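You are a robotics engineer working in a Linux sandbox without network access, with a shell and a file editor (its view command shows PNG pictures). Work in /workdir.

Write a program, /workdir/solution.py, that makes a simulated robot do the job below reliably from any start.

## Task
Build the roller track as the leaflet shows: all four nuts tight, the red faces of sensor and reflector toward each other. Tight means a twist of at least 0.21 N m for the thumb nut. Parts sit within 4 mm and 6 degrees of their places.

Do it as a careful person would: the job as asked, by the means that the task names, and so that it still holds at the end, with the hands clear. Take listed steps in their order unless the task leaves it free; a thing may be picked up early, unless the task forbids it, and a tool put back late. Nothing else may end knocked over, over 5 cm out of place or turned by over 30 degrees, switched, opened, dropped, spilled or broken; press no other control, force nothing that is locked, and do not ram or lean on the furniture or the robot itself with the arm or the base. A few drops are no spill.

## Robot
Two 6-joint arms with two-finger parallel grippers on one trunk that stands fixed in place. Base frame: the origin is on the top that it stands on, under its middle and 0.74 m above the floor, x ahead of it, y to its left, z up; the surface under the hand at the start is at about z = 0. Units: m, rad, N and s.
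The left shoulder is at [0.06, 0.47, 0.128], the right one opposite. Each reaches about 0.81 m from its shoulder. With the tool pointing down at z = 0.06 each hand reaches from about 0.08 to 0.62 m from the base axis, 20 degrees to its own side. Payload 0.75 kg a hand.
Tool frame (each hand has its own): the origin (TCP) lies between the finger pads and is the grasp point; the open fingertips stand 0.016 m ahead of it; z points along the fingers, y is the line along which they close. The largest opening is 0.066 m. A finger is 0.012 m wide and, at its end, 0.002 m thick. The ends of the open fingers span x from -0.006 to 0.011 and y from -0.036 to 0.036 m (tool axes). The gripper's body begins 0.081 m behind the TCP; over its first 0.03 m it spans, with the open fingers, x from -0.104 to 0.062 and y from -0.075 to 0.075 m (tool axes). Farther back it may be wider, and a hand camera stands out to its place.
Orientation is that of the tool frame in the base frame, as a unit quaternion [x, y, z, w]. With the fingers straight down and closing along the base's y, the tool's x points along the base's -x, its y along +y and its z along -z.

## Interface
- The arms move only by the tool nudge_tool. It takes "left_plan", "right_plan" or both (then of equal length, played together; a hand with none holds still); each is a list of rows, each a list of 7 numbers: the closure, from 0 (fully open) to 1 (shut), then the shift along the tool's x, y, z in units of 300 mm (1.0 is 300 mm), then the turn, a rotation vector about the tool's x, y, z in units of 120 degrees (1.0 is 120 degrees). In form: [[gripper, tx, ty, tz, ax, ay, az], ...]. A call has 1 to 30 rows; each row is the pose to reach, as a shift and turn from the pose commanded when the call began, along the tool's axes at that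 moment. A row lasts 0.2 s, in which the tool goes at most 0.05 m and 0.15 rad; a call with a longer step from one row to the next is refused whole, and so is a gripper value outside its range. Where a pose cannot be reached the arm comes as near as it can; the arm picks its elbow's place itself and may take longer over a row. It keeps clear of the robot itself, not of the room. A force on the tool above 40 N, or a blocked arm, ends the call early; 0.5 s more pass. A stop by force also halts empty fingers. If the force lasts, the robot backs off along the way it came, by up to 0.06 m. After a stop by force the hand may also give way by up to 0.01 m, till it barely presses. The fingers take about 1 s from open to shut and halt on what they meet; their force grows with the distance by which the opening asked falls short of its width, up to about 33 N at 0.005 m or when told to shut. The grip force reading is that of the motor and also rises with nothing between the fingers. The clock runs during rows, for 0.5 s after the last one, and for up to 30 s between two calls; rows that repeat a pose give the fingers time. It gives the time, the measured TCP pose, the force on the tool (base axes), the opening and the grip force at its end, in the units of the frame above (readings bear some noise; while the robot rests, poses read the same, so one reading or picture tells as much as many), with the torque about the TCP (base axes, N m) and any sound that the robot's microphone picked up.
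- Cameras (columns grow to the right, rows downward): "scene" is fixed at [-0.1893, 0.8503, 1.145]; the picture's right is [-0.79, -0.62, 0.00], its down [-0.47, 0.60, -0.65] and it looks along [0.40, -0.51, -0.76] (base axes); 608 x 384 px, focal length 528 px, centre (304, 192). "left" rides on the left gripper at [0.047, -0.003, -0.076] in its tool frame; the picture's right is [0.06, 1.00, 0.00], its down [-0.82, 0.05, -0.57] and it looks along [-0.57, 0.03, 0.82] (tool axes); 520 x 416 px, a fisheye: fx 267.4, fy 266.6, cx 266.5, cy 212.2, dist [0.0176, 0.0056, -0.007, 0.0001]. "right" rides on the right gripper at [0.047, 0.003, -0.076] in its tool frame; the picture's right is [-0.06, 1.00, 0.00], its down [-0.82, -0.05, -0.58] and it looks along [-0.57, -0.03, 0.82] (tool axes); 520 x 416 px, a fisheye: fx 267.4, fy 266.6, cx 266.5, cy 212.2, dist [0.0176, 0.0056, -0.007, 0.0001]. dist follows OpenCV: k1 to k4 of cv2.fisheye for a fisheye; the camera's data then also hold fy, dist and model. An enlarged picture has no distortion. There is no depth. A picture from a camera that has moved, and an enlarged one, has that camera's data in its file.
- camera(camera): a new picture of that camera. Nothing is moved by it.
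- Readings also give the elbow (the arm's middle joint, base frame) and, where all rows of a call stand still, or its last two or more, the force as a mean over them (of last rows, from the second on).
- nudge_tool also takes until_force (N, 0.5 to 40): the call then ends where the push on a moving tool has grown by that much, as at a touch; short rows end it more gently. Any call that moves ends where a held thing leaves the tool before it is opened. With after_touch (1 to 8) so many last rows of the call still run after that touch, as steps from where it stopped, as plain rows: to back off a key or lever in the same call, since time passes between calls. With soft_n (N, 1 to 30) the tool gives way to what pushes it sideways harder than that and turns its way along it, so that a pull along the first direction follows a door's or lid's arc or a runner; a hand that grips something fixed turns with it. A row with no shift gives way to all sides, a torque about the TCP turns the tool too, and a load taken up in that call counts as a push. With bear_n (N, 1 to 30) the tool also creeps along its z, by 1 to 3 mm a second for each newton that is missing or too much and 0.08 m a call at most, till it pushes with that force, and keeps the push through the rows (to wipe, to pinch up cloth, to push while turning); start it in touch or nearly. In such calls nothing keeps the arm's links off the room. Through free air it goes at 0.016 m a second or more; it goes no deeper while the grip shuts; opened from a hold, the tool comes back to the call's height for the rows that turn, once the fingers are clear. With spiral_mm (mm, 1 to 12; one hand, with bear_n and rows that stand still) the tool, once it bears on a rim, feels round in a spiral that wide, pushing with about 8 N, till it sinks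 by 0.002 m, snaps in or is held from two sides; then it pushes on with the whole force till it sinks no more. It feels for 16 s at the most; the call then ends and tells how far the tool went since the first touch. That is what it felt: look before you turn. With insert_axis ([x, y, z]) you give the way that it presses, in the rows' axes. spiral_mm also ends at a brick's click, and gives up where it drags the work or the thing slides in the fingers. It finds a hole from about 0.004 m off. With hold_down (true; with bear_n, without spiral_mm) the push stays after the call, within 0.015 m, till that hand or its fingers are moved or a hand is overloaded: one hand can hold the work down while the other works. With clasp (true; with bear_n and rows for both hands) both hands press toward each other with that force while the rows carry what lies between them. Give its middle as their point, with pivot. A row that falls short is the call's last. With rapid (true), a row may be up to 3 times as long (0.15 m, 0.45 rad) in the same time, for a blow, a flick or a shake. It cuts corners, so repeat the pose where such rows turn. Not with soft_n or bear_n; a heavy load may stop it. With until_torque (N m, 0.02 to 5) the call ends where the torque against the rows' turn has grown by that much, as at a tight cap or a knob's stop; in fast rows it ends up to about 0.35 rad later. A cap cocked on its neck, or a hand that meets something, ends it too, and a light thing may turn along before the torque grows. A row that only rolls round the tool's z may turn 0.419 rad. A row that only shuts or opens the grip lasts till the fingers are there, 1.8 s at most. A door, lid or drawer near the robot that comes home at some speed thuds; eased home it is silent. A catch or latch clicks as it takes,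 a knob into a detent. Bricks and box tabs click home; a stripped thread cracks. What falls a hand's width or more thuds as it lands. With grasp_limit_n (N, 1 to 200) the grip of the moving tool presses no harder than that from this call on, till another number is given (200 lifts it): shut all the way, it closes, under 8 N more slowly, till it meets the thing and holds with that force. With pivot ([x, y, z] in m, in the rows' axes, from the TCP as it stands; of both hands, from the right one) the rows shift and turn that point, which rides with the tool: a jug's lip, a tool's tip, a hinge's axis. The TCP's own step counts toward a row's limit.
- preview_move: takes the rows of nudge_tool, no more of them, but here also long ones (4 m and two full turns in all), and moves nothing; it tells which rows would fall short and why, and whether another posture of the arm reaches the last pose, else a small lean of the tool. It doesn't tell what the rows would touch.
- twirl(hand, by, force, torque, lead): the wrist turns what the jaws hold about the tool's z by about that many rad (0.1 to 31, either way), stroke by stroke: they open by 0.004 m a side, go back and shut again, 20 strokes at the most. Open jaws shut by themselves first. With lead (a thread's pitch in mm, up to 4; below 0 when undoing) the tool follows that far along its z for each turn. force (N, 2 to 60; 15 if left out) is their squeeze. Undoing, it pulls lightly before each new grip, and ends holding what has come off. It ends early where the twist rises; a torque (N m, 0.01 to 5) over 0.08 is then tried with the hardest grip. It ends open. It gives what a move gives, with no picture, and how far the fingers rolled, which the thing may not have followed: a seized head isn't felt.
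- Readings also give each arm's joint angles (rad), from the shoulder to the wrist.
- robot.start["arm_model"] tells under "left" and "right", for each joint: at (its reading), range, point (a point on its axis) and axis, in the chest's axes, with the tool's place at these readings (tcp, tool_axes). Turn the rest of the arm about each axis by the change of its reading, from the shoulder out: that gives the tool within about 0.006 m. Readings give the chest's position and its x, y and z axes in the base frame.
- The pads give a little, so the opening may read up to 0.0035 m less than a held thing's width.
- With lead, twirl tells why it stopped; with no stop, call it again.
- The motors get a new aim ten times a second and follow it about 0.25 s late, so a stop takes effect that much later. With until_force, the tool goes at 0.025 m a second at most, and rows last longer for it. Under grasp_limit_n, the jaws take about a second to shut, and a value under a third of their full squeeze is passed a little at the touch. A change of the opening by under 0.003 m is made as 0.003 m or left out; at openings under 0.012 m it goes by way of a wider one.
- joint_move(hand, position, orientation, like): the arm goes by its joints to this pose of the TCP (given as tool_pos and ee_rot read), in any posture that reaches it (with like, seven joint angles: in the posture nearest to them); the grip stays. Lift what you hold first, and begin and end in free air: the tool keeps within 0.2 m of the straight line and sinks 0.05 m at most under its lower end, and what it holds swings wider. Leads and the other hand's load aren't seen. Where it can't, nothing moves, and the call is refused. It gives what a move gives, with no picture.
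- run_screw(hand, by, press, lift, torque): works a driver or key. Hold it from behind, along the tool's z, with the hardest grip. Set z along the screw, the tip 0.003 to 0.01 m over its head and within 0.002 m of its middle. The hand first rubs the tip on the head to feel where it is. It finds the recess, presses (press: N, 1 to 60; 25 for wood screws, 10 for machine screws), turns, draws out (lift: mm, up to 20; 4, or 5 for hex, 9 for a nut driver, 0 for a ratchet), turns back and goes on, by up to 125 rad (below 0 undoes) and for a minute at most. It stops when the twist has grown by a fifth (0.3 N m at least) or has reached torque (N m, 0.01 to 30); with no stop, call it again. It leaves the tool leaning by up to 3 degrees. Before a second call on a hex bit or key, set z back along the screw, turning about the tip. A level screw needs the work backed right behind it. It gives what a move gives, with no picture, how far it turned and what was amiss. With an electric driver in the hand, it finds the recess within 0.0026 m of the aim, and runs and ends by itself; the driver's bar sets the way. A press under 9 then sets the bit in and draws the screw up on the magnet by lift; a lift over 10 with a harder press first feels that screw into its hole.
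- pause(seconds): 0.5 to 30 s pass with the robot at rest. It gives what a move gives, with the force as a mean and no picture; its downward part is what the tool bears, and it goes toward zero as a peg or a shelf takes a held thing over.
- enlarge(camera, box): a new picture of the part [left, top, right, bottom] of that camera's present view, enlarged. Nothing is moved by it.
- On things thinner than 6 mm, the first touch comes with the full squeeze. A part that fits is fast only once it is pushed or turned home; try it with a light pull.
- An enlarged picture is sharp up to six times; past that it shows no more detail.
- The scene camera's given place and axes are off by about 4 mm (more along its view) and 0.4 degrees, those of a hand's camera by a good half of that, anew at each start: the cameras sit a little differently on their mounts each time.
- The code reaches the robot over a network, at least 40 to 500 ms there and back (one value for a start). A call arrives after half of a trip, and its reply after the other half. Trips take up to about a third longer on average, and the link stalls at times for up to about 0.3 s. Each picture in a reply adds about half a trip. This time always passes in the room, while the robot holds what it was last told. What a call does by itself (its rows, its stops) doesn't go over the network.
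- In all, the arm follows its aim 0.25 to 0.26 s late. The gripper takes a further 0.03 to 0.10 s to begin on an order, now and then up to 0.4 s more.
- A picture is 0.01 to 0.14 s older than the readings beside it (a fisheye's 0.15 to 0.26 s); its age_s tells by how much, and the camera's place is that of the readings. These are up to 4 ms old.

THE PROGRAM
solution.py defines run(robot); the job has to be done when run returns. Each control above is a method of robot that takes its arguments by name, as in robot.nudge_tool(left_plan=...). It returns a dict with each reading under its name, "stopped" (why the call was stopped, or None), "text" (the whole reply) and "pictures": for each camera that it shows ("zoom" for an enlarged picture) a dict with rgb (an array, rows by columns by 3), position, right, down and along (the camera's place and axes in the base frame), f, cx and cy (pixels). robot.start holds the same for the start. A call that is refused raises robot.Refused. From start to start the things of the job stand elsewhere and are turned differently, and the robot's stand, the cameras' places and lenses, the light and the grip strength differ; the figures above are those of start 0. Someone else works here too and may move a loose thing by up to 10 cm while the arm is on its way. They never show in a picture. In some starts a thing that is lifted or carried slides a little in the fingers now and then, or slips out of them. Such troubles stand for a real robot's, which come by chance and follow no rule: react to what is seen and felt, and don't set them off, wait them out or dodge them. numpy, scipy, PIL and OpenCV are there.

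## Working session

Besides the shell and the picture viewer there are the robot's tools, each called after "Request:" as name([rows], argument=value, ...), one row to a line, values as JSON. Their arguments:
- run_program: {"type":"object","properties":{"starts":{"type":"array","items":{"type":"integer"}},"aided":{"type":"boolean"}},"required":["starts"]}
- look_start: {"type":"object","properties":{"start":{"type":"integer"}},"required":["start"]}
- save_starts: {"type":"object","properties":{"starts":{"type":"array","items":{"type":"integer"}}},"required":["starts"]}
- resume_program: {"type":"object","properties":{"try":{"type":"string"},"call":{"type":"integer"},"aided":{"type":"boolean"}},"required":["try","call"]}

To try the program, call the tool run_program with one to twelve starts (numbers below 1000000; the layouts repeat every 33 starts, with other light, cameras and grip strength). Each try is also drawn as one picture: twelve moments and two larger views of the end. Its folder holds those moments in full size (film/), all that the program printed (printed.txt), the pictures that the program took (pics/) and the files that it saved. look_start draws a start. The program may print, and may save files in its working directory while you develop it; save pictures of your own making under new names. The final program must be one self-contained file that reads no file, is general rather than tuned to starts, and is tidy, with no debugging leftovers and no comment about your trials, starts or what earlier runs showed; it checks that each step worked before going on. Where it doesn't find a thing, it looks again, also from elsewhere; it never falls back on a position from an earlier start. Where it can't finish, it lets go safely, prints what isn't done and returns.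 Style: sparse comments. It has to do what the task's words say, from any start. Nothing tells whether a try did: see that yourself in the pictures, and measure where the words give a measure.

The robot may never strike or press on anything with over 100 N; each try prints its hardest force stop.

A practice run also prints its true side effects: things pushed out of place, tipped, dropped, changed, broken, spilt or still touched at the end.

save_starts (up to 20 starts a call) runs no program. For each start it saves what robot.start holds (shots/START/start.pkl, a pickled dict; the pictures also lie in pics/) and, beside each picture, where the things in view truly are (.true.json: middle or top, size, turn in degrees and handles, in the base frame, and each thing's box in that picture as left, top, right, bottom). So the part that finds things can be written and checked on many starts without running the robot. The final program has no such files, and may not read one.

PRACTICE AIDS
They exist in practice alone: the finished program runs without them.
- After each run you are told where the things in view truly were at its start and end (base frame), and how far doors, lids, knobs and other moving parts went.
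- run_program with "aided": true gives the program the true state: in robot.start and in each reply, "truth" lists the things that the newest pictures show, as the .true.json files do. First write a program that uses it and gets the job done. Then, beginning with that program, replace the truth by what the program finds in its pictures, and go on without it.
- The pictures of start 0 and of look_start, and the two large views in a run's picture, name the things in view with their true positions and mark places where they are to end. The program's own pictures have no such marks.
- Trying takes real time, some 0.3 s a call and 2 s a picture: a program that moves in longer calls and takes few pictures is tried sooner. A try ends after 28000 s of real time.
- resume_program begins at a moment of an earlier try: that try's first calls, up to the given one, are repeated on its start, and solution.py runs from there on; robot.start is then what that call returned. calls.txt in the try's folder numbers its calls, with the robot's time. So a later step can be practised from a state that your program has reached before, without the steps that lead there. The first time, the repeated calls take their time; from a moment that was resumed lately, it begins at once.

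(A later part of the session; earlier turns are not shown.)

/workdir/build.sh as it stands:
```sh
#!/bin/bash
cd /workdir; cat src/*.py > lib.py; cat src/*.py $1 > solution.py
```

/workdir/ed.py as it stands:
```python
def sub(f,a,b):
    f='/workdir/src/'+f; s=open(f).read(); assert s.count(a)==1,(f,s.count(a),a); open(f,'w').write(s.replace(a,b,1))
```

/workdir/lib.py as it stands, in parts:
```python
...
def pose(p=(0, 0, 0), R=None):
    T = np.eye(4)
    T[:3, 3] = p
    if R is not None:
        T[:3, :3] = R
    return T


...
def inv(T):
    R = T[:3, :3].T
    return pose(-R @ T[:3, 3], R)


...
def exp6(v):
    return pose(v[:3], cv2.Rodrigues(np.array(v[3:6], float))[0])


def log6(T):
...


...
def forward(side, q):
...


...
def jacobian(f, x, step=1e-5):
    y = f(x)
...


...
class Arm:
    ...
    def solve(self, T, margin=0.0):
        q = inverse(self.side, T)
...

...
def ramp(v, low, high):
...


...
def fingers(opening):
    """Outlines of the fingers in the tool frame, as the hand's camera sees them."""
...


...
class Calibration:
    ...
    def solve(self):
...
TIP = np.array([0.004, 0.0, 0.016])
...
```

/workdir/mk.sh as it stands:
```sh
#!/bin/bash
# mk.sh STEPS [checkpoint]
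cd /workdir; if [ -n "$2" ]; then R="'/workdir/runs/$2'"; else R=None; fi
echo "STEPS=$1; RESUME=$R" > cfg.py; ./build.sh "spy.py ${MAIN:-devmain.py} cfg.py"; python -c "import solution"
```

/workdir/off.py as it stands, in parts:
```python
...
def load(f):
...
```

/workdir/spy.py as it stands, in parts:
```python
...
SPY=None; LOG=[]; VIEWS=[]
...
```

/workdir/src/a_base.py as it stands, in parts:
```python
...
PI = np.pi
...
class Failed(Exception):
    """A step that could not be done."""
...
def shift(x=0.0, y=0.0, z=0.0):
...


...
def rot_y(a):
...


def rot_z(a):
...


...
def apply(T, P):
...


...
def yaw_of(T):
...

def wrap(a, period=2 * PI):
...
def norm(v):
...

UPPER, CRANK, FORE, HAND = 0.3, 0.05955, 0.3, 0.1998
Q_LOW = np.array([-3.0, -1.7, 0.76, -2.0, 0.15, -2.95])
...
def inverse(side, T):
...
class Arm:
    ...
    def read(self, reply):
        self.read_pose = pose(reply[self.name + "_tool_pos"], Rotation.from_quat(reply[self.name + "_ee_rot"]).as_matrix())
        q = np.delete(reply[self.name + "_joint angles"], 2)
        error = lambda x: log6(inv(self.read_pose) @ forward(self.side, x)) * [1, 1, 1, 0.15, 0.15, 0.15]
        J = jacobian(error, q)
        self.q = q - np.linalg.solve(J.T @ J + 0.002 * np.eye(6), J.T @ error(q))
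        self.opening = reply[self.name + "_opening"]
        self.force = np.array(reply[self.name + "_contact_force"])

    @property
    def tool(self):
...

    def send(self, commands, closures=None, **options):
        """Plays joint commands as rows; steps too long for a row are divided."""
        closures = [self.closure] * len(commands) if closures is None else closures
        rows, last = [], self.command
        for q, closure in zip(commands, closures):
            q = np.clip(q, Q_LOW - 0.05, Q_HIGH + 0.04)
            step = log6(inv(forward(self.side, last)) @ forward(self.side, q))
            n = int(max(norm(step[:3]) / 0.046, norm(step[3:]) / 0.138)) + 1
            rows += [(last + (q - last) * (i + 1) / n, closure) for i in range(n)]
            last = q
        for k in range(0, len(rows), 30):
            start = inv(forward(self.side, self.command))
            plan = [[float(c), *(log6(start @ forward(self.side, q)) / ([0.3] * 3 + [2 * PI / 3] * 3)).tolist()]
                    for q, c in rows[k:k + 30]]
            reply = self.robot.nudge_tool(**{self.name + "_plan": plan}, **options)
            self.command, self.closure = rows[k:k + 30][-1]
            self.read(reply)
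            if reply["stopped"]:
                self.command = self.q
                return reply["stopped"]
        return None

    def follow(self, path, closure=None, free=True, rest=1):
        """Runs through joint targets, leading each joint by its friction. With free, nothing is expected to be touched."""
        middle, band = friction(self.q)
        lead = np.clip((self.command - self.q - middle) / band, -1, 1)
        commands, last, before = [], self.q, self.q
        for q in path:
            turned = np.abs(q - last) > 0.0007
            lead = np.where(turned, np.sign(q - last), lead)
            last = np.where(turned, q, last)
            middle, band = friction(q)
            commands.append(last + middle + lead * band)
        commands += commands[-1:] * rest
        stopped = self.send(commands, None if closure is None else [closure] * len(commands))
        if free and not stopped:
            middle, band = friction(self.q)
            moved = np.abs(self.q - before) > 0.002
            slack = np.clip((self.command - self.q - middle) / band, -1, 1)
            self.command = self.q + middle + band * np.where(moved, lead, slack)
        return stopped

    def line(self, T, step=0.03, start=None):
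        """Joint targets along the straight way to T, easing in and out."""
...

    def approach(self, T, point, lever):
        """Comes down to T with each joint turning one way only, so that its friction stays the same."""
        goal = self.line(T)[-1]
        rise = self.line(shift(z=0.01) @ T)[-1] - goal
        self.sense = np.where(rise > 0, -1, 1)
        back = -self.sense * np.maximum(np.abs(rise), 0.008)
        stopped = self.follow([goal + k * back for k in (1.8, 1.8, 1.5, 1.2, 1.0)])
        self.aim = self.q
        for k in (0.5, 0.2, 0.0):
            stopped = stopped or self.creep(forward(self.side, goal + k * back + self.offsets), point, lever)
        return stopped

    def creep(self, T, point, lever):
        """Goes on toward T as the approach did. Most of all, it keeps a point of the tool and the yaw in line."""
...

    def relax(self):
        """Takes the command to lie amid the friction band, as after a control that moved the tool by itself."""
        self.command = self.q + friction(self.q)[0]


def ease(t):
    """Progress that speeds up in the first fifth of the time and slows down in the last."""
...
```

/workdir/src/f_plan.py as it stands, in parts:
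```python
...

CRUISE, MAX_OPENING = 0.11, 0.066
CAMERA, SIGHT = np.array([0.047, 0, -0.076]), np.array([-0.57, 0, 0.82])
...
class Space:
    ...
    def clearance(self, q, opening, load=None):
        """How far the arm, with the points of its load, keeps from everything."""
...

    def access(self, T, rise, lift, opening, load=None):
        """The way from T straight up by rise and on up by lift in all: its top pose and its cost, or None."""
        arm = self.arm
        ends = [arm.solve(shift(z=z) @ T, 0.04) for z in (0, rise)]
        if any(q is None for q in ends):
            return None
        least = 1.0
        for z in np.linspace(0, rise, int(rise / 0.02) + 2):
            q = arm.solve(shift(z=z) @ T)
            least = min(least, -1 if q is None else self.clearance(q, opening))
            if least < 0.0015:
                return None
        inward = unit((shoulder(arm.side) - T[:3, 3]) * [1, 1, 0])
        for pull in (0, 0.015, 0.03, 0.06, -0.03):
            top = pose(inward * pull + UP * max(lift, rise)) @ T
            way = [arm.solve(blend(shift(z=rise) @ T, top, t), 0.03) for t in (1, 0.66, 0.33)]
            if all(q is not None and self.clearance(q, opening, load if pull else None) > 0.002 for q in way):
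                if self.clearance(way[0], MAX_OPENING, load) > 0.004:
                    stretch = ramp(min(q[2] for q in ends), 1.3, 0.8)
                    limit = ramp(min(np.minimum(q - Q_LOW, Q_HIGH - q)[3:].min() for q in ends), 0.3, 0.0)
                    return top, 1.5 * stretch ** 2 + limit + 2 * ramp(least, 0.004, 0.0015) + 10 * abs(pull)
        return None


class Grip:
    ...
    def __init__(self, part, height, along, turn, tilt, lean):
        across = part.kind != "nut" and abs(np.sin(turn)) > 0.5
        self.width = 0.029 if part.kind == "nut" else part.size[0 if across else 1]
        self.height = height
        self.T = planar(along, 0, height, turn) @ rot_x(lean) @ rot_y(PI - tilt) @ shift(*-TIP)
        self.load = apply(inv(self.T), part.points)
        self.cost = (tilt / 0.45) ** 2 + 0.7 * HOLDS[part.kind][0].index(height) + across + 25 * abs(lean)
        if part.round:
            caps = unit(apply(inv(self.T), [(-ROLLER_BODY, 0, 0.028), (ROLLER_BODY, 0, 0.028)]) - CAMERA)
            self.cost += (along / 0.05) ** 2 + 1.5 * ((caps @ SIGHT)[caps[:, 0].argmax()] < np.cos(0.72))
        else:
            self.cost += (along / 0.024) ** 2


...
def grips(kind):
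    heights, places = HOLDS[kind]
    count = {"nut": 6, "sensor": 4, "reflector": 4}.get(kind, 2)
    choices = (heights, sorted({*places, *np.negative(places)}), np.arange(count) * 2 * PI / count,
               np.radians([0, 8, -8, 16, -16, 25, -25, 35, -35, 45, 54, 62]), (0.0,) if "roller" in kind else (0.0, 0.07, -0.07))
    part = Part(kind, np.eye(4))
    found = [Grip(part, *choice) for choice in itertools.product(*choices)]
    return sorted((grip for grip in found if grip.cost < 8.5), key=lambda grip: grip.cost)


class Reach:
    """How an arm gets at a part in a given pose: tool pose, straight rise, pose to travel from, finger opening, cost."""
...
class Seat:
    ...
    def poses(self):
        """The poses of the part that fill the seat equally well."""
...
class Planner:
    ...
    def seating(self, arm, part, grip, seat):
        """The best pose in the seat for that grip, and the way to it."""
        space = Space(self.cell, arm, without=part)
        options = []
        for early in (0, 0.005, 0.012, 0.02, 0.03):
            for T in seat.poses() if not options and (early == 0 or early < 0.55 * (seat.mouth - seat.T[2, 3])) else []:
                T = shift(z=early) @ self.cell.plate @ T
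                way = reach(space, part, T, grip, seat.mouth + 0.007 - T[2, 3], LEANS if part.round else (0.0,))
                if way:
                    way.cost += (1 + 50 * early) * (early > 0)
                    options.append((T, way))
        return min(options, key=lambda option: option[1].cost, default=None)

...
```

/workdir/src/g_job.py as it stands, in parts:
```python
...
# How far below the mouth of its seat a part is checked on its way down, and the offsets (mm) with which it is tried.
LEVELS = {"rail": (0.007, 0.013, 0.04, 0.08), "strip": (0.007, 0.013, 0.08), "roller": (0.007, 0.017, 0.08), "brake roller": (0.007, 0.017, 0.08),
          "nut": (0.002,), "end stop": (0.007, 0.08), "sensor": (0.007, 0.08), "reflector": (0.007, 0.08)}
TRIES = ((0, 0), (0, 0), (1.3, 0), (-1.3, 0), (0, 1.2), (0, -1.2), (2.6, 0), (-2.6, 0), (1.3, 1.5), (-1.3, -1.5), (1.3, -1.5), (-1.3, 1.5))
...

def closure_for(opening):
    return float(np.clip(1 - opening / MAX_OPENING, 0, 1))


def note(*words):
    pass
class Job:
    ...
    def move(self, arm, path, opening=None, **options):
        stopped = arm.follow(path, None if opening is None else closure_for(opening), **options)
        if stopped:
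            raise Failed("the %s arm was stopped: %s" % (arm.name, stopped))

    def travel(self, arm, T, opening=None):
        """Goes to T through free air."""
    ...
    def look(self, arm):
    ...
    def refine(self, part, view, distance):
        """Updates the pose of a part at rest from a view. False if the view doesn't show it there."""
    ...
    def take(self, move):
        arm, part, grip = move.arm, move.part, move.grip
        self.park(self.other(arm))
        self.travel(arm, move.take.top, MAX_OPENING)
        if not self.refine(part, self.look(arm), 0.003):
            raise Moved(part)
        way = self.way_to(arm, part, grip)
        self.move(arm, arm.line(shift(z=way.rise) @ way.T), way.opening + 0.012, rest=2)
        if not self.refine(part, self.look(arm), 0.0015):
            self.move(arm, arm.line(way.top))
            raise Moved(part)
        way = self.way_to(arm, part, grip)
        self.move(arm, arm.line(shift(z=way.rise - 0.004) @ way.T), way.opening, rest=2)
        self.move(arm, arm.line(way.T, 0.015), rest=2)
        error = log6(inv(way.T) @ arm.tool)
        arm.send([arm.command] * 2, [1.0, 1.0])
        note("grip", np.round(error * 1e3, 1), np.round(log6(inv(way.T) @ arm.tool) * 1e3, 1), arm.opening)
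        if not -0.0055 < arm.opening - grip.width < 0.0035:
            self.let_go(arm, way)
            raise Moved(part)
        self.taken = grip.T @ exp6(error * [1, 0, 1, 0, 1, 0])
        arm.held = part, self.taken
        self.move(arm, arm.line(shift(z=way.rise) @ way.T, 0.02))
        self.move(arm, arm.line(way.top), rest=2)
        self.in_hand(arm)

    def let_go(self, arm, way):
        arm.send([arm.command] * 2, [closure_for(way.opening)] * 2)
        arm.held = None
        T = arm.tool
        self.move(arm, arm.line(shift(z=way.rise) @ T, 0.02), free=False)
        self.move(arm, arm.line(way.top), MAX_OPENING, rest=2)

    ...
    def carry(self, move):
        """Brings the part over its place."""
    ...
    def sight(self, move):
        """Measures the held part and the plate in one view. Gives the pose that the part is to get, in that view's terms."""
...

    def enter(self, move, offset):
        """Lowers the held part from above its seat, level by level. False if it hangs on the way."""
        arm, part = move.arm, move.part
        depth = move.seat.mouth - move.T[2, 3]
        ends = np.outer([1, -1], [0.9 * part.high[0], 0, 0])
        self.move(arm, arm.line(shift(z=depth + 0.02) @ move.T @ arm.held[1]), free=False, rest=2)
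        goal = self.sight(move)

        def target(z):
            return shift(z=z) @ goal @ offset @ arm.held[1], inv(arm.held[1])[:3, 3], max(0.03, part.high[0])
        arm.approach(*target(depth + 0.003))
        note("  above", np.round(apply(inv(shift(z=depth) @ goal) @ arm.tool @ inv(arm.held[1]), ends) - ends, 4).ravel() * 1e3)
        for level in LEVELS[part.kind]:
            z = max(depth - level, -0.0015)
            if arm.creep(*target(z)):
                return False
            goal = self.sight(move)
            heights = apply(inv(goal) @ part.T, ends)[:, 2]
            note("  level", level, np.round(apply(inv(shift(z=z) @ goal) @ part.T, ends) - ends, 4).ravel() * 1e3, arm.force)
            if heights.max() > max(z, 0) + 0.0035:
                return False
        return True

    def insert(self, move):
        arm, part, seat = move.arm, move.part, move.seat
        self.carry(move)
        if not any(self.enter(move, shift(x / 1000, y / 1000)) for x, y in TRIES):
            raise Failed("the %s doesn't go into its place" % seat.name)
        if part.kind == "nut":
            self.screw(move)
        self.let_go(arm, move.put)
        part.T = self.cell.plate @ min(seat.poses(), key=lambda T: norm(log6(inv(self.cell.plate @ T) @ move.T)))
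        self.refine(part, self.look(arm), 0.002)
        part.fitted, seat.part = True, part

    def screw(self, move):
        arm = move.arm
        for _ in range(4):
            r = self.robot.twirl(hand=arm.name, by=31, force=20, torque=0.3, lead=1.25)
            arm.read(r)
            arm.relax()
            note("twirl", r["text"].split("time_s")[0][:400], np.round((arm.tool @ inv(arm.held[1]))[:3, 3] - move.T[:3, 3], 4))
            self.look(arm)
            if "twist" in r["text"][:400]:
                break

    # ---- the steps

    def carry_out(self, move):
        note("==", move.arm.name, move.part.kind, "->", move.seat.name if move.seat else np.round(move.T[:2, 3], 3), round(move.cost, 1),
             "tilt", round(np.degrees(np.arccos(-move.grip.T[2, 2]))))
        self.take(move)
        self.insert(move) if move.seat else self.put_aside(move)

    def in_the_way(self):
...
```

```bash
cd /workdir; awk '$1>=481' runs/021_start6/log.txt | cut -c1-330 | head -60; cat calls.py; ls runs/021_start6 | head -40; python - <<'E'
import pickle
L=pickle.load(open('/workdir/runs/021_start6/calls.pkl','rb'))
for n,name,kw,r in L:
    if name=='twirl': print(n,r['time_s'],[ (t['name'],t.get('middle') or t.get('top')) for t in r.get('truth',[]) if 'nut' in t['name']][:0], r['text'][r['text'].find('time_s')-300:][:0], r['right_joint angles'],r['left_joint angles'])
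n,name,kw,r=[l for l in L if l[1]=='camera'][-1]; print(r.keys()); print(str(r['truth'])[:900])
E
```

```text
481 refine strip 111 0.94 [-1.  -0.1 -0.4 -0.1  0.8 -0.8]
481 == right nut -> [ 0.2 -0. ] 3.0 tilt 0
484 refine nut 56 0.94 [ 1.1 -0.8  0.2 -0.1  0.  -5.2]
486 refine nut 56 0.69 [-1.5  0.6  0.2  0.1  0.4  1.2]
489 grip [-0.9 -0.2  0.7  0.7  1.6 -2.4] [-0.7  0.   1.1 -2.8  2.2 -4.4] 0.0307
492 in hand nut 45 0.69  [ 0.3  0.   1.  -0.3 -0.7  0.2]
494 in hand nut 46 0.69  [ 0.1  0.2  1.1 -0.2  8.1 -0.4]
496 in hand nut 45 0.72  [ 0.   0.1  1.2 -0.5  6.5  0.2]
500 == left nut -> nut 1 0.5 tilt 8
503 refine nut 55 0.97 [-0.2  1.   0.2  0.1  0.1  4.8]
505 refine nut 55 0.85 [-0.5  0.2  0.2  0.  -0.1 -4.7]
508 grip [-1.1  0.   0.3 -0.9 -0.2  5.5] [-1.3  0.3  1.1 -3.2 -0.3  1.5] 0.0307
511 in hand nut 47 0.73  [-0.   0.1  0.6 -0.1 -0.4  0.4]
514 in hand nut 47 0.78  [-0.3  0.2  0.2 -1.7 -7.3  1.1]
514   plate 23 0.63 [ 0.2  0.4 -0.1]
518   above [0.9 0.4 3.6 0.9 0.4 3.6]
520 in hand nut 48 0.78  [ 0.2  0.2  0.4 -1.3 -8.2  0.7]
520   plate 23 0.63 [ 0.4 -0.1  0. ]
520   level 0.002 [-0.4  0.3  1.4 -0.4  0.3  1.5] [ 3.  -3.9  6.8]
521 twirl  [ 0. -0.  0.]
523 ! twirl the arm has no room for the strokes
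523 twirl  [ 0. -0.  0.]
525 ! twirl the arm has no room for the strokes
525 twirl  [ 0. -0.  0.]
527 ! twirl the arm has no room for the strokes
527 twirl  [ 0. -0.  0.]
533 refine nut 55 0.28 [  1.9   0.9   0.    0.1  -0.2 -27. ]
533 == right nut -> nut 2 0.0 tilt 0
536 refine nut 57 0.9 [-0.3 -0.2  0.2 -0.   0.1  4.2]
538 refine nut 56 0.61 [ -0.3   0.2   0.3   0.    0.  -13.2]
541 grip [ 0.1 -0.7 -0.8  4.   1.9 -8.6] [ 0.2 -0.7 -0.7  4.3  2.1 -8.1] 0.0307
544 in hand nut 46 0.65  [-0.2 -0.2  0.7  0.9  5.6 -1.5]
547 in hand nut 45 0.75  [-0.4 -0.4  0.7  2.  -3.2 -1.6]
547   plate 47 0.91 [-0.2 -0.  -0.3]
551   above [ 0.5 -0.9  2.   0.5 -1.   1.9]
553 in hand nut 45 0.81  [-0.  -0.2  0.6  1.6 -9.  -1.6]
553   plate 47 0.86 [-0.1 -0.4 -0.7]
553   level 0.002 [-1.5 -0.1  0.1 -1.5 -0.   0.1] [1.6 2.  3.9]
554 ! twirl the arm has no room for the strokes
554 twirl  [0. 0. 0.]
556 ! twirl the arm has no room for the strokes
556 twirl  [0. 0. 0.]
558 twirl  [0. 0. 0.]
560 ! twirl the arm has no room for the strokes
560 twirl  [0. 0. 0.]
565 refine nut 56 0.18 [ 0.9 -0.6  0.  -0.1 -0.1 11.3]
565 == right nut -> nut 3 1.1 tilt 16
567 refine nut 55 0.91 [  0.1  -0.8   0.2  -0.1  -0.  -17.8]
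569 refine nut 53 0.74 [-0.6  0.2  0.6  0.  -0.4  9.7]
572 grip [-0.5  1.7 -2.1 -2.2  0.7  4.8] [ 0.1  0.8 -1.8  0.3  1.   6.6] 0.0307
575 in hand nut 48 0.71  [-0.1 -0.1  0.8 -1.1 -8.6  1.4]
578 in hand nut 48 0.96  [  0.3  -0.    0.6  -1.2 -14.5   1.7]
578   plate 69 0.91 [ 1.3  0.  -0.5]
582   above [-0.3  0.6  2.  -0.3  0.5  2. ]
584 in hand nut 49 0.82  [  0.2   0.    0.8  -0.7 -12.6   0.8]
584   plate 40 0.91 [ 1.2  0.2 -0.2]
584   level 0.002 [0.2 0.7 0.8 0.2 0.7 0.9] [2.3 6.4 7.2]
585 ! twirl the force on the tool changed by as much as was asked; the commanded pose is now the measured one
585 twirl  [0. 0. 0.]
587 twirl  [ 0.  0. -0.]
import sys,pickle,numpy as np
np.set_printoptions(suppress=True,linewidth=200,precision=4)
d,a,b=sys.argv[1],int(sys.argv[2]),int(sys.argv[3])
for n,name,kw,r in pickle.load(open(f'runs/{d}/calls.pkl','rb')):
    if a<=n<=b and name!='camera':
        h=kw.get('hand') or ('left' if 'left_plan' in kw else 'right'); p=kw.get(h+'_plan')
        print(n,name[:5],h[0],p and len(p),p and np.round(np.array(p[-1][1:4])*300,1),np.array(r[h+'_tool_pos']),np.round(r[h+'_contact_force']),r[h+'_opening'],r[h+'_gripper_force'],(r['stopped'] or '')[:50])
calls.pkl
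calls.txt
cp_124.pkl
cp_153.pkl
cp_182.pkl
cp_209.pkl
cp_236.pkl
cp_274.pkl
cp_366.pkl
cp_414.pkl
cp_481.pkl
cp_500.pkl
cp_533.pkl
cp_55.pkl
cp_565.pkl
cp_597.pkl
film
film.png
log.txt
pics
printed.txt
solution.py
views.pkl
521 892.9 []  [0.066, -0.393, 0.0, 1.855, 0.037, 1.686, 0.086] [0.826, 0.656, 0.0, 1.059, -0.03, 1.302, -2.918]
523 930.7 []  [0.066, -0.393, 0.0, 1.855, 0.037, 1.686, 0.086] [0.827, 0.66, 0.0, 1.052, -0.03, 1.312, -2.983]
525 977.7 []  [0.066, -0.393, 0.0, 1.855, 0.037, 1.686, 0.086] [0.827, 0.656, 0.0, 1.059, -0.033, 1.306, -3.053]
527 1003.3 []  [0.066, -0.393, 0.0, 1.855, 0.037, 1.686, 0.086] [0.833, 0.653, 0.0, 1.073, -0.049, 1.29, -3.053]
554 1075.4 []  [0.637, 0.452, 0.0, 1.36, 0.047, 1.332, 2.878] [0.108, -0.386, 0.0, 1.854, -0.052, 1.67, 0.126]
556 1111.4 []  [0.639, 0.454, 0.0, 1.349, 0.038, 1.353, 2.719] [0.108, -0.387, 0.0, 1.854, -0.052, 1.67, 0.126]
558 1176.5 []  [0.641, 0.468, 0.0, 1.339, 0.04, 1.351, 2.674] [0.108, -0.387, 0.0, 1.854, -0.052, 1.67, 0.126]
560 1204.6 []  [0.642, 0.469, 0.0, 1.335, 0.042, 1.349, 2.667] [0.108, -0.387, 0.0, 1.854, -0.052, 1.67, 0.126]
585 1298.5 []  [1.213, 0.641, 0.0, 1.047, -0.005, 1.227, 3.06] [0.108, -0.387, 0.0, 1.854, -0.052, 1.67, 0.126]
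587 1363.4 []  [1.204, 0.702, 0.0, 1.012, 0.016, 1.211, 3.061] [0.108, -0.387, 0.0, 1.854, -0.052, 1.67, 0.127]
589 1388.8 []  [1.199, 0.702, 0.0, 1.023, 0.037, 1.211, 3.054] [0.108, -0.387, 0.0, 1.854, -0.052, 1.67, 0.127]
591 1432.2 []  [1.178, 0.737, 0.0, 1.011, 0.077, 1.218, 3.061] [0.108, -0.387, 0.0, 1.854, -0.052, 1.67, 0.127]
617 1544.0 []  [0.897, 0.028, 0.0, 2.023, 0.148, 0.995, 2.548] [0.108, -0.387, 0.0, 1.854, -0.052, 1.67, 0.127]
619 1616.8 []  [0.904, 0.031, 0.0, 2.028, 0.143, 0.993, 1.545] [0.108, -0.387, 0.0, 1.854, -0.052, 1.67, 0.127]
621 1684.0 []  [0.894, 0.028, 0.0, 2.023, 0.147, 1.002, 2.517] [0.108, -0.387, 0.0, 1.854, -0.052, 1.67, 0.127]
623 1743.3 []  [0.881, 0.035, 0.0, 2.033, 0.173, 0.99, 2.642] [0.108, -0.387, 0.0, 1.854, -0.052, 1.67, 0.127]
dict_keys(['stopped', 'text', 'taken', 'truth'])
[{'name': 'slotted rail', 'centre': [0.262, -0.052, 0.032], 'size': [0.28, 0.018, 0.04], 'yaw': -90.0, 'tilt': 0, 'foot_top_z': [0.012, 0.052]}, {'name': 'guide strip', 'centre': [0.262, -0.052, 0.06], 'size': [0.28, 0.018, 0.016], 'yaw': -90.0, 'tilt': 0, 'foot_top_z': [0.052, 0.068]}, {'name': 'slotted rail', 'centre': [0.439, -0.052, 0.032], 'size': [0.28, 0.018, 0.04], 'yaw': 90.0, 'tilt': 0, 'foot_top_z': [0.012, 0.052]}, {'name': 'guide strip', 'centre': [0.439, -0.052, 0.06], 'size': [0.28, 0.018, 0.016], 'yaw': 90.0, 'tilt': 0, 'foot_top_z': [0.052, 0.068]}, {'name': 'plain roller', 'centre': [0.35, -0.004, 0.042], 'size': [0.028, 0.188, 0.028], 'yaw': -90.0, 'tilt': 0, 'foot_top_z': [0.028, 0.056]}, {'name': 'plain roller', 'centre': [0.35, 0.044, 0.042], 'size': [0.028, 0.188, 0.028], 'yaw': 90.0, 'tilt': 0, 'foot_top_z': [0.028, 0.056]}, {'name': 'plain roller', 'centre': [0.3
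```

```bash
cd /workdir; awk '$1>=55 && $1<=153' runs/021_start6/log.txt | grep -v "in hand\|plate" | cut -c1-150; awk '$1>=366 && $1<=481' runs/021_start6/log.txt | grep -v "in hand\|plate" | cut -c1-150
```

```text
55 parts 16
55 == left rail -> far rail 3.6 tilt 35
57 refine rail 102 0.79 [ 0.5  0.9  0.2  0.1 -0.7 -0.6]
59 refine rail 153 0.71 [-0.6  0.5 -0.  -0.   0.1  1.3]
62 grip [-0.8  0.7  0.2 -1.8 -1.3 -1.4] [-0.5 -0.1  0.2  2.4 -1.5 -0.7] 0.0178
72   above [ 0.4 -1.  -1.1  0.4 -0.3  0.2]
74   level 0.007 [2.6 0.2 5.8 2.6 0.7 5.5] [ 10.2 -10.1   4.4]
80   above [1.1 1.9 3.  1.1 0.7 2.3]
82   level 0.007 [2.1 3.5 5.7 2.1 1.1 5.4] [ 7.7 -8.4  6.3]
88   above [ 0.7 -1.4  1.   0.7 -1.3  2. ]
90   level 0.007 [3.5 1.2 5.9 3.5 0.2 5.5] [ 1.  -0.4  2.6]
96   above [-1.3 -0.2  2.8 -1.3  0.4  2.7]
98   level 0.007 [-0.1  0.5  4.9 -0.1  0.4  4.6] [ 7.5 -6.6  4.6]
104   above [0.5 1.1 1.1 0.5 1.5 2. ]
106   level 0.007 [2.4 1.3 5.9 2.4 2.8 5.5] [ 6.5 -5.7  4.9]
112   above [-0.1 -0.5  3.  -0.1 -1.3  3.1]
114   level 0.007 [-0.3 -1.   2.7 -0.3 -0.6  2.9] [-3.4  5.4 -0.7]
116   level 0.013 [-0.5 -0.5  1.2 -0.5 -0.3  1.3] [-0.5  0.7  0.9]
118   level 0.04 [-0.5 -0.2  2.2 -0.5 -0.1  2.5] [1.5 0.8 1.5]
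120   level 0.08 [-0.5 -0.1  2.  -0.5 -0.3  1.5] [ 1.9 -1.5  1.1]
124 refine rail 102 0.79 [ 0.6  0.2  0.3  0.  -1.2 -0.3]
124 == left rail -> near rail 0.5 tilt 16
126 refine rail 116 0.78 [-0.   0.9  0.3  0.1 -1.3  0.8]
128 refine rail 135 0.77 [-0.1  0.3 -0.   0.  -0.4  1.6]
131 grip [ 0.5 -0.4  0.9 -5.4  4.9 -4.1] [ 0.5 -0.4  1.  -3.9  4.9 -4.5] 0.0178
141   above [-0.9  0.9  0.8 -0.9  0.6  1.3]
143   level 0.007 [-0.1 -0.9  1.1 -0.1 -0.3  1.6] [ 0.1  4.6 -1.1]
145   level 0.013 [ 0.4  0.6  0.   0.4 -0.2  0.1] [ 2.9 -5.9  5.2]
147   level 0.04 [ 0.7 -0.3  3.1  0.7 -0.2  1.9] [ 1.  -1.5  0.6]
149   level 0.08 [ 0.  -0.1  1.2  0.  -0.3  1.4] [-0.5  1.2  4.9]
153 refine rail 128 0.89 [-0.4 -0.2 -0.3 -0.   0.5 -1.7]
153 == right roller -> roller 1 1.3 tilt 16
366 refine roller 65 0.8 [ 1.2  0.4 -0.   0.1 -7.   0.9]
366 == left strip -> far strip 3.3 tilt 25
369 refine strip 143 1.0 [ 0.4  0.3 -0.2  0.6 -0.2  3. ]
371 refine strip 109 1.0 [ 0.5  0.3 -0.4 -0.  -0.2  1.7]
374 grip [-0.8  0.3 -1.6 -2.7 -4.2 -0. ] [-0.4  0.7  0.1 -4.7  2.3 -0.5] 0.0173
384   above [-1.   0.6  2.4 -1.   1.   2.9]
386   level 0.007 [-0.5 -0.5  4.7 -0.4 -1.   3.4] [ 0.9 -0.1  6.8]
392   above [ 0.6 -0.6  4.4  0.6 -0.3  4.1]
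394   level 0.007 [ 0.8  0.5 -2.7  0.8  0.8 -2.3] [ 5.8 -6.6  2.4]
396   level 0.013 [0.2 0.4 2.3 0.2 0.9 3.1] [ 4.7 -4.3  2.7]
398   level 0.08 [-0.7 -0.4 17.4 -0.6 -0.9 15.3] [-12.1  17.7  15.8]
404   above [1.4 0.2 3.7 1.4 0.1 2.5]
406   level 0.007 [ 0.9  1.1 -0.4  0.9  0.7  0.3] [ 3.1 -3.5  3.4]
408   level 0.013 [0.6 0.3 0.1 0.6 0.7 0.3] [-1.   1.   3.1]
410   level 0.08 [0.7 0.6 2.7 0.7 0.5 4.1] [-9.1  9.2  3.1]
414 refine strip 115 0.93 [ 0.8 -0.7  0.4 -0.1 -0.1  1.1]
414 == left strip -> near strip 0.9 tilt 8
416 refine strip 113 1.0 [ 0.3  0.2 -0.1 -0.   0.1 -1. ]
418 refine strip 111 1.0 [ 0.7  0.7 -0.1  0.  -0.8  1.5]
421 grip [ 0.6 -0.6  0.2 -5.4 -0.4  7.2] [ 0.5 -0.6  0.7 -6.2 -4.2  5. ] 0.0173
431   above [-0.2  0.3  1.9 -0.2  0.2  3.3]
433   level 0.007 [1.3 0.2 0.4 1.3 0.3 0.3] [ 2.6 -6.1  2.4]
435   level 0.013 [ 0.9  0.  -0.4  0.9 -0.3 -0.7] [ 2.7 -7.6  3.1]
437   level 0.08 [ 1.1 -0.4  6.1  1.1  0.3  4.4] [ 0.1 -0.1  3.8]
443   above [-0.9 -0.1 -1.1 -0.9  0.1  0.3]
445   level 0.007 [ 0.6 -0.4  4.3  0.6 -0.2  3.8] [ 1.  -3.2  4. ]
451   above [ 2.  -0.6  3.4  2.  -0.2  2.5]
453   level 0.007 [ 2.1 -0.6  4.9  2.1 -0.   3.3] [ 0.8 -2.7  2.9]
459   above [-1.4 -0.1  3.9 -1.4  1.3  3.7]
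461   level 0.007 [ 0.7 -0.5  0.8  0.7 -0.5  0.5] [ 2.4 -7.2  4. ]
463   level 0.013 [ 0.4 -0.5  2.3  0.4 -0.5  1.3] [ 3.2 -8.6  4. ]
465   level 0.08 [ 0.9 -0.4  5.2  0.9 -0.3  3.1] [ 2.4 -7.1  5.3]
471   above [-0.4  2.4  2.4 -0.4  2.6  1.8]
473   level 0.007 [0.8 0.1 2.2 0.8 0.7 0.4] [ 0.8 -2.2  3.8]
475   level 0.013 [1.1 0.5 0.3 1.1 0.6 0.7] [ 1.3 -1.2  2.8]
477   level 0.08 [ 0.9 -0.3  2.3  0.9 -0.3  0.7] [ 2.7 -7.2  4.6]
481 refine strip 111 0.94 [-1.  -0.1 -0.4 -0.1  0.8 -0.8]
481 == right nut -> [ 0.2 -0. ] 3.0 tilt 0
```

```bash
cd /workdir; cat > t51.py <<'E'
from lib import *
import pickle
np.set_printoptions(suppress=True,linewidth=200,precision=2)
L={l[0]:l for l in pickle.load(open('runs/021_start6/calls.pkl','rb'))}
V=pickle.load(open('runs/021_start6/views.pkl','rb'))
for w,wr in ((.002,.15),(.01,.15),(.03,.15),(.1,.15),(.03,.1),(.03,.2)):
  for side,nm in ((1,'left'),(-1,'right')):
    O=[]
    for v in V:
        if v['arm']!=nm: continue
        n=v['n']-1
        while n in L and nm+'_tool_pos' not in L[n][3]: n-=1
        if n not in L: continue
        r=L[n][3]
        P=pose(r[nm+'_tool_pos'],Rotation.from_quat(r[nm+'_ee_rot']).as_matrix())
        q=np.delete(r[nm+'_joint angles'],2)
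        error=lambda x: log6(inv(P)@forward(side,x))*[1,1,1,wr,wr,wr]
        J=jacobian(error,q); q=q-np.linalg.solve(J.T@J+w*np.eye(6),J.T@error(q))
        O.append(forward(side,v['q'])@v['on_tool']@inv(V[0 if nm=='left' else 1]['on_tool']))
        O[-1]=inv(forward(side,q))@O[-1]
    E=np.array([log6(o) for o in O])*1e3
    print(w,wr,nm,E.std(0))
E
python t51.py; cat ed.py
```

```text
0.002 0.15 left [0.35 0.14 0.18 1.05 0.9  0.83]
0.002 0.15 right [0.24 0.31 0.2  0.95 0.88 0.7 ]
0.01 0.15 left [0.35 0.14 0.17 0.92 0.87 0.67]
0.01 0.15 right [0.24 0.32 0.2  0.8  0.75 0.61]
0.03 0.15 left [0.35 0.13 0.17 0.86 0.87 0.52]
0.03 0.15 right [0.24 0.32 0.2  0.77 0.69 0.57]
0.1 0.15 left [0.35 0.14 0.17 0.84 0.88 0.52]
0.1 0.15 right [0.25 0.34 0.2  0.8  0.66 0.62]
0.03 0.1 left [0.35 0.13 0.17 0.84 0.88 0.49]
0.03 0.1 right [0.24 0.32 0.2  0.78 0.67 0.59]
0.03 0.2 left [0.34 0.14 0.17 0.89 0.87 0.6 ]
0.03 0.2 right [0.25 0.33 0.19 0.79 0.72 0.59]
def sub(f,a,b):
    f='/workdir/src/'+f; s=open(f).read(); assert s.count(a)==1,(f,s.count(a),a); open(f,'w').write(s.replace(a,b,1))
```

```bash
cd /workdir; cat > t52.py <<'E'
from lib import *
import pickle
np.set_printoptions(suppress=True,linewidth=200,precision=2)
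L={l[0]:l for l in pickle.load(open('runs/021_start6/calls.pkl','rb'))}
V=[v for v in pickle.load(open('runs/021_start6/views.pkl','rb')) if v['arm']=='left']
M=np.median([log6(inv(V[0]['on_tool'])@v['on_tool']) for v in V],0); M=V[0]['on_tool']@exp6(M); print(M[:3,3]*1e3)
for v in V[:60:2]:
    C=forward(1,v['q'])@v['on_tool']@inv(M); T=forward(1,v['q'])
    n=v['n']-1; r=L[n][3] if n in L else {}
    nx=L.get(v['n']+1)
    print(v['n'],(C[:3,3]-T[:3,3])*1e3,log6(C@inv(T))[3:]*1e3,v['q'],r.get('left_contact_force'))
E
python t52.py
```

```text
[ 47.13  -2.9  -74.61]
2 [ 0.37 -0.21 -0.05] [ 0.26 -0.68  0.11] [0.92 0.21 1.17 0.   1.77 0.93] [9.2, -11.9, 4.8]
9 [-0.24 -0.28 -0.3 ] [ 0.75  0.8  -0.34] [ 0.97  0.65  0.88 -0.05  1.59 -1.28] [1.0, -1.7, 5.2]
13 [ 0.01 -0.05  0.16] [ 1.15 -0.86 -1.43] [ 1.12  0.61  0.91 -0.04  1.6   1.66] [0.1, -1.7, -3.8]
17 [-0.04 -0.01  0.18] [ 0.31 -0.74 -0.31] [ 1.16  0.5   1.1  -0.3   1.29  0.87] [7.2, -19.0, 3.5]
21 [-0.16 -0.01  0.2 ] [ 1.47 -0.38  2.04] [ 0.86  0.28  1.07 -0.05  1.77  0.88] [-9.4, 10.2, -8.5]
25 [ 0.   -0.28  0.32] [-0.5  -0.75 -0.94] [ 0.27  0.22  1.06 -0.08  1.7   0.28] [16.0, -4.3, 8.3]
29 [ 0.12 -0.15 -0.13] [ 1.24 -1.29  0.81] [ 0.65 -0.56  1.91 -0.06  1.77  0.66] [5.4, -3.2, 5.6]
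59 [-0.26  0.3  -0.04] [ 0.21 -1.02  0.52] [ 0.82  0.25  1.94 -0.81  0.64  1.41] [0.9, -1.8, 3.9]
68 [ 0.04  0.44 -0.15] [ 1.26 -0.85  0.1 ] [ 0.84  0.78  0.83  0.39  1.09 -0.82] [1.5, -2.6, 0.4]
76 [0.1  0.56 0.2 ] [ 0.59 -1.41 -1.18] [ 0.84  0.76  0.87  0.4   1.06 -0.83] [14.3, -15.2, -4.7]
84 [-0.1   0.53 -0.18] [ 0.9  -0.98 -1.19] [ 0.83  0.77  0.84  0.41  1.07 -0.84] [7.9, -8.3, -9.6]
92 [ 0.18  0.09 -0.27] [-0.66 -0.43  1.56] [ 0.84  0.76  0.87  0.42  1.06 -0.85] [1.7, -4.2, -10.8]
100 [0.09 0.3  0.06] [-0.42  0.27  0.56] [ 0.84  0.75  0.89  0.42  1.05 -0.85] [1.9, -2.5, -11.0]
108 [ 0.14  0.37 -0.08] [ 0.01 -0.54  1.08] [ 0.84  0.77  0.86  0.42  1.06 -0.85] [2.0, -3.6, -10.4]
116 [-0.25  0.46  0.02] [1.57 0.75 0.44] [ 0.84  0.76  0.98  0.46  0.95 -0.91] [-0.5, 0.7, 0.9]
120 [ 0.04  0.21 -0.24] [ 0.06 -0.81  0.32] [ 0.83  0.83  1.05  0.52  0.83 -1.  ] [1.9, -1.5, 1.1]
126 [-0.42  0.1  -0.05] [-1.27  0.42  0.39] [ 0.95  0.16  1.69 -0.3   1.11  1.06] [7.1, -9.5, 0.2]
134 [-0.34 -0.02 -0.1 ] [ 1.05 -1.13 -0.39] [ 0.95  0.17  1.69 -0.3   1.11  1.06] [1.7, -2.7, -10.8]
143 [ 0.11  0.04 -0.05] [ 0.07 -0.4   0.2 ] [ 1.19  0.59  1.17  0.06  1.13 -0.39] [0.1, 4.6, -1.1]
147 [0.03 0.2  0.15] [ 0.14 -0.38  0.69] [ 1.19  0.61  1.24  0.06  1.02 -0.4 ] [1.0, -1.5, 0.6]
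153 [-0.04  0.15 -0.22] [ 1.03 -0.39  1.6 ] [ 1.18  0.56  1.07  0.07  1.23 -0.38] [-5.8, 12.5, -3.8]
371 [ 0.4  -0.12 -0.2 ] [-0.57 -2.02  2.04] [0.43 0.52 1.53 0.11 1.48 0.39] [2.2, -1.1, 4.7]
380 [-0.    0.59  0.06] [ 1.59 -0.78  0.87] [0.83 0.76 0.85 0.27 1.2  2.37] [-13.7, 15.9, -3.8]
388 [ 0.19  0.62 -0.25] [ 1.57 -0.79  0.02] [0.83 0.76 0.83 0.28 1.21 2.36] [2.2, -2.3, -6.8]
396 [ 0.13  0.64 -0.34] [ 0.43 -0.65  0.87] [0.83 0.76 0.94 0.3  1.09 2.32] [4.7, -4.3, 2.7]
400 [ 0.05  0.88 -0.03] [ 1.03 -1.11  0.36] [0.83 0.73 0.89 0.3  1.16 2.34] [17.3, -19.0, 0.7]
408 [-0.09  0.59 -0.28] [ 0.39 -0.27  1.51] [0.83 0.75 0.97 0.32 1.06 2.3 ] [-1.0, 1.0, 3.1]
414 [0.07 0.38 0.03] [ 1.25 -2.35 -0.19] [0.84 0.71 0.9  0.26 1.21 2.37] [11.6, -12.1, -2.6]
418 [-0.08 -0.05 -0.23] [ 1.58 -0.65 -0.21] [ 0.64  0.26  1.88 -0.15  0.87  0.75] [1.8, -2.1, 4.9]
427 [-0.04 -0.03 -0.11] [ 0.21  0.87 -0.47] [ 1.21  0.7   0.89 -0.01  1.41 -0.35] [9.2, -23.5, 0.8]
```

```bash
cd /workdir
python - <<'E'
from ed import sub
sub('a_base.py','0.002 * np.eye(6), J.T @ error(q))','0.03 * np.eye(6), J.T @ error(q))')
sub('a_base.py','''        self.force = np.array(reply[self.name + "_contact_force"])
''','''        self.force = np.array(reply[self.name + "_contact_force"])
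        self.twist = -self.read_pose[:3, 2] @ reply[self.name + "_moment"]
''')
sub('a_base.py','''            reply = self.robot.nudge_tool(**{self.name + "_plan": plan}, **options)
''','''            try:
                reply = self.robot.nudge_tool(**{self.name + "_plan": plan}, **options)
            except self.robot.Refused as refusal:
                raise Failed("a move was refused: %s" % refusal)
''')
sub('a_base.py','def follow(self, path, closure=None, free=True, rest=1):','def follow(self, path, closure=None, free=True, rest=1, **options):')
sub('a_base.py','[closure] * len(commands))\n','[closure] * len(commands), **options)\n')
sub('a_base.py','''    def approach(self''','''    def arc(self, T, grip, a, b):
        """Joint targets that turn a thing held at T clockwise about its upright axis, from the angle a to b."""
        n = int(abs(b - a) / 0.13 * 1.25) + 1
        return [inverse(self.side, T @ rot_z(-a - (b - a) * ease((i + 1) / n)) @ grip) - self.offsets for i in range(n)]

    def approach(self''')
sub('a_base.py','''    def relax(self):''','''    def grip(self, opening):
        self.send([self.command] * 2, [float(np.clip(1 - opening / MAX_OPENING, 0, 1))] * 2)

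    def relax(self):''')
sub('a_base.py','''    def follow(self, path, closure=None,''','''    def follow(self, path, opening=None,''')
sub('a_base.py','''None if closure is None else [closure] * len(commands), **options)''','''opening, **options)''')
sub('a_base.py','''        self.send([self.command] * 2, [float(np.clip(1 - opening / MAX_OPENING, 0, 1))] * 2)''','''        self.send([self.command] * 2, opening)''')
sub('a_base.py','''    def send(self, commands, closures=None, **options):
        """Plays joint commands as rows; steps too long for a row are divided."""
        closures = [self.closure] * len(commands) if closures is None else closures
        rows, last = [], self.command
        for q, closure in zip(commands, closures):
''','''    def send(self, commands, opening=None, **options):
        """Plays joint commands as rows; steps too long for a row are divided."""
        if opening is not None:
            self.closure = float(np.clip(1 - opening / MAX_OPENING, 0, 1))
        rows, last = [], self.command
        for q in commands:
''')
sub('a_base.py','''[(last + (q - last) * (i + 1) / n, closure) for i in range(n)]''','''[last + (q - last) * (i + 1) / n for i in range(n)]''')
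sub('a_base.py','''            plan = [[float(c), *(log6(start @ forward(self.side, q)) / ([0.3] * 3 + [2 * PI / 3] * 3)).tolist()]
                    for q, c in rows[k:k + 30]]''','''            plan = [[self.closure, *(log6(start @ forward(self.side, q)) / ([0.3] * 3 + [2 * PI / 3] * 3)).tolist()] for q in rows[k:k + 30]]''')
sub('a_base.py','self.command, self.closure = rows[k:k + 30][-1]','self.command = rows[k:k + 30][-1]')
sub('a_base.py','UPPER, CRANK, FORE, HAND = 0.3, 0.05955, 0.3, 0.1998','UPPER, CRANK, FORE, HAND, MAX_OPENING = 0.3, 0.05955, 0.3, 0.1998, 0.066')
sub('f_plan.py','CRUISE, MAX_OPENING = 0.11, 0.066','CRUISE = 0.11\nNUT_WIDTH, NUT_OPENING, NUT_RUN, PITCH, STROKE = 0.031, 0.043, 0.0085, 0.00125, 2.8')
sub('f_plan.py','self.width = 0.029 if','self.width = NUT_WIDTH if')
sub('f_plan.py','''    def access(self''','''    def stroke(self, T, grip):
        """How far the hand can turn a nut that stands at T clockwise, with room to open its fingers."""
        last = None
        for turn in np.arange(0, STROKE + 0.1, 0.2):
            q = self.arm.solve(T @ rot_z(-turn) @ grip, 0.06)
            if q is None or (last is not None and np.abs(q - last).max() > 0.5) or self.clearance(q, NUT_OPENING) < 0.008:
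                return turn - 0.2
            last = q
        return STROKE

    def strokes(self, T):
        """The best way to run down the nut that stands at T: its pose at the start of a stroke, the grip, the stroke."""
        best = None
        for tilt in np.radians([0, 7, -7, 14, -14, 22, -22, 30, -30, 40]):
            grip = shift(z=0.006) @ rot_y(PI - tilt) @ shift(z=-TIP[2])
            for yaw in np.arange(0, 2 * PI, 0.2):
                if best is None or best[0] < STROKE - 4 * abs(tilt):
                    stroke = self.stroke(T @ rot_z(yaw), grip)
                    if stroke > 0.5 and (best is None or stroke - 4 * abs(tilt) > best[0]) and self.access(T @ rot_z(yaw) @ grip, 0.02, 0.04, NUT_OPENING):
                        best = stroke - 4 * abs(tilt), T @ rot_z(yaw), grip, stroke
        return best and best[1:]

    def access(self''')
sub('f_plan.py','''                if way:
                    way.cost += (1 + 50 * early) * (early > 0)
                    options.append((T, way))''','''                stroke = space.stroke(shift(z=NUT_RUN) @ T, grip.T) if way and part.kind == "nut" else STROKE
                if way and stroke > 0.7:
                    way.cost += (1 + 50 * early) * (early > 0) + 2 * ramp(stroke, 2.4, 0.6)
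                    options.append((T, way))''')
sub('f_plan.py','''for early in (0, 0.005, 0.012, 0.02, 0.03):''','''for early in (0,) if part.kind == "nut" else (0, 0.005, 0.012, 0.02, 0.03):''')
sub('f_plan.py','''(0.0,) if "roller" in kind else (0.0, 0.07, -0.07))''','''(0.0,) if "roller" in kind or kind == "nut" else (0.0, 0.07, -0.07))''')
sub('g_job.py','''def closure_for(opening):
    return float(np.clip(1 - opening / MAX_OPENING, 0, 1))


''','')
sub('g_job.py','arm.follow(path, None if opening is None else closure_for(opening), **options)','arm.follow(path, opening, **options)')
sub('g_job.py','arm.send([arm.command] * 2, [1.0, 1.0])','arm.grip(0.0)')
sub('g_job.py','arm.send([arm.command] * 2, [closure_for(way.opening)] * 2)','arm.grip(way.opening)')
s=open('src/g_job.py').read()
a=s.index('    def enter(self'); b=s.index('    # ---- the steps')
s=s[:a]+'''    def enter(self, move, offset):
        """Lowers the held part from above its seat, level by level. Gives the seat's pose, or None if the part hangs on the way."""
        arm, part = move.arm, move.part
        depth = move.seat.mouth - move.T[2, 3]
        ends = np.outer([1, -1], [0.9 * part.high[0], 0, 0])
        self.move(arm, arm.line(shift(z=depth + 0.02) @ move.T @ arm.held[1]), free=False, rest=2)
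        goal = self.sight(move)

        def target(z):
            return shift(z=z) @ goal @ offset @ arm.held[1], inv(arm.held[1])[:3, 3], max(0.03, part.high[0])
        arm.approach(*target(depth + 0.003))
        note("  above", np.round(apply(inv(shift(z=depth) @ goal) @ arm.tool @ inv(arm.held[1]), ends) - ends, 4).ravel() * 1e3)
        for level in LEVELS[part.kind]:
            z = max(depth - level, -0.001)
            for push in range(3):
                if arm.creep(*target(z)):
                    return None
                goal = self.sight(move)
                height = apply(inv(goal) @ part.T, ends)[:, 2].max()
                note("  level", level, np.round(apply(inv(shift(z=z) @ goal) @ part.T, ends) - ends, 4).ravel() * 1e3, arm.force)
                if height < max(z, 0) + (0.0035 if z > 0 else 0.002):
                    break
                if push == 2 or height > min(depth - 0.0025, z + 0.008):
                    return None
        return goal

    def insert(self, move):
        arm, part, seat = move.arm, move.part, move.seat
        self.carry(move)
        goal = next((T for x, y in TRIES for T in [self.enter(move, shift(x / 1000, y / 1000))] if T is not None), None)
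        if goal is None:
            raise Failed("the %s doesn't go into its place" % seat.name)
        if part.kind == "nut":
            T, grip = shift(z=NUT_RUN - 0.001) @ goal, arm.held[1]
            self.stroke(arm, T, grip, max(self.space(arm).stroke(shift(z=0.001) @ T, grip), 0.4))
        self.let_go(arm, move.put)
        part.T = self.cell.plate @ min(seat.poses(), key=lambda T: norm(log6(inv(self.cell.plate @ T) @ move.T)))
        if part.kind == "nut":
            part.T = shift(z=NUT_RUN - 0.0005) @ part.T
            self.refine(part, self.look(arm), 0.002)
            self.screw(arm, part, goal)
        self.refine(part, self.look(arm), 0.002)
        part.fitted, seat.part = True, part

    def stroke(self, arm, T, grip, span, firm=False):
        """Turns the gripped nut from T and goes back with open fingers. Gives the angle turned and whether the twist rose."""
        if firm:
            for angle in np.arange(0.04, min(span, 0.9), 0.04):
                self.move(arm, arm.arc(T, grip, angle, angle), free=False)
                note("    pull", round(angle, 2), round(wrap(yaw_of(T) - yaw_of(arm.tool @ inv(grip))), 3), round(arm.twist, 2))
                if arm.twist > TIGHT:
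                    break
            risen = arm.twist > TIGHT
        else:
            risen = arm.follow(arm.arc(T, grip, 0, span), free=False, until_torque=0.1) is not None
        angle = wrap(yaw_of(T) - yaw_of(arm.tool @ inv(grip)) - 1) + 1
        note("  stroke", round(angle, 2), risen, round(arm.twist, 2), arm.opening, SPY.log[-1][3][arm.name + "_gripper_force"], arm.force,
             np.round((arm.tool @ inv(grip) @ inv(T))[2, 3] * 0 + ((arm.tool @ inv(grip))[:3, 3] - T[:3, 3]) * 1e3, 1),
             [(t["centre"][2], t["yaw"]) for t in SPY.log[-1][3].get("truth", []) if "nut" in t["name"] and norm(np.array(t["centre"][:2]) - T[:2, 3]) < 0.03])
        arm.grip(NUT_OPENING)
        arm.held = None
        self.move(arm, arm.arc(T, grip, angle, 0))
        return angle, risen

    def screw(self, arm, part, seated):
        """Runs a nut down its stud with a light grip and then pulls it tight with a firm one."""
        space = self.space(arm, part)
        plan = space.strokes(shift(z=NUT_RUN) @ seated)
        if not plan:
            raise Failed("there is no room to turn a nut")
        T, grip, span = plan
        top = space.access(T @ grip, 0.02, 0.04, NUT_OPENING)[0]
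        note("  screw tilt", round(np.degrees(np.arccos(-grip[2, 2]))), "span", span)
        self.travel(arm, top, NUT_OPENING)
        self.move(arm, arm.line(shift(z=0.02) @ T @ grip) + arm.line(T @ grip, 0.01, shift(z=0.02) @ T @ grip), rest=2)
        turned, firm = 0.0, False
        while turned < 70:
            arm.grip(0.0 if firm else NUT_WIDTH - 0.0025)
            start = shift(z=-min(turned * PITCH / (2 * PI), NUT_RUN)) @ T
            angle, risen = self.stroke(arm, start, grip, span, firm)
            if firm and risen:
                break
            turned, firm = turned + max(angle, 0.5), risen
        note("  turned", turned)
        self.let_go(arm, Reach(None, 0.025, top, NUT_OPENING, 0))
        part.T = shift(z=-NUT_RUN + 0.0005) @ part.T

'''+s[b:]
s=s.replace('''LEVELS = {"rail": (0.007, 0.013, 0.04, 0.08), "strip": (0.007, 0.013, 0.08),''','''TIGHT = 0.45
LEVELS = {"rail": (0.007, 0.018, 0.04, 0.08), "strip": (0.007, 0.017, 0.08),''')
open('src/g_job.py','w').write(s)
E
./mk.sh 2 021_start6/cp_500.pkl; grep -n "closure" src/*.py
```

```text
src/a_base.py:142:        self.closure = 0.0
src/a_base.py:173:            self.closure = float(np.clip(1 - opening / MAX_OPENING, 0, 1))
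src/a_base.py:183:            plan = [[self.closure, *(log6(start @ forward(self.side, q)) / ([0.3] * 3 + [2 * PI / 3] * 3)).tolist()] for q in rows[k:k + 30]]
```

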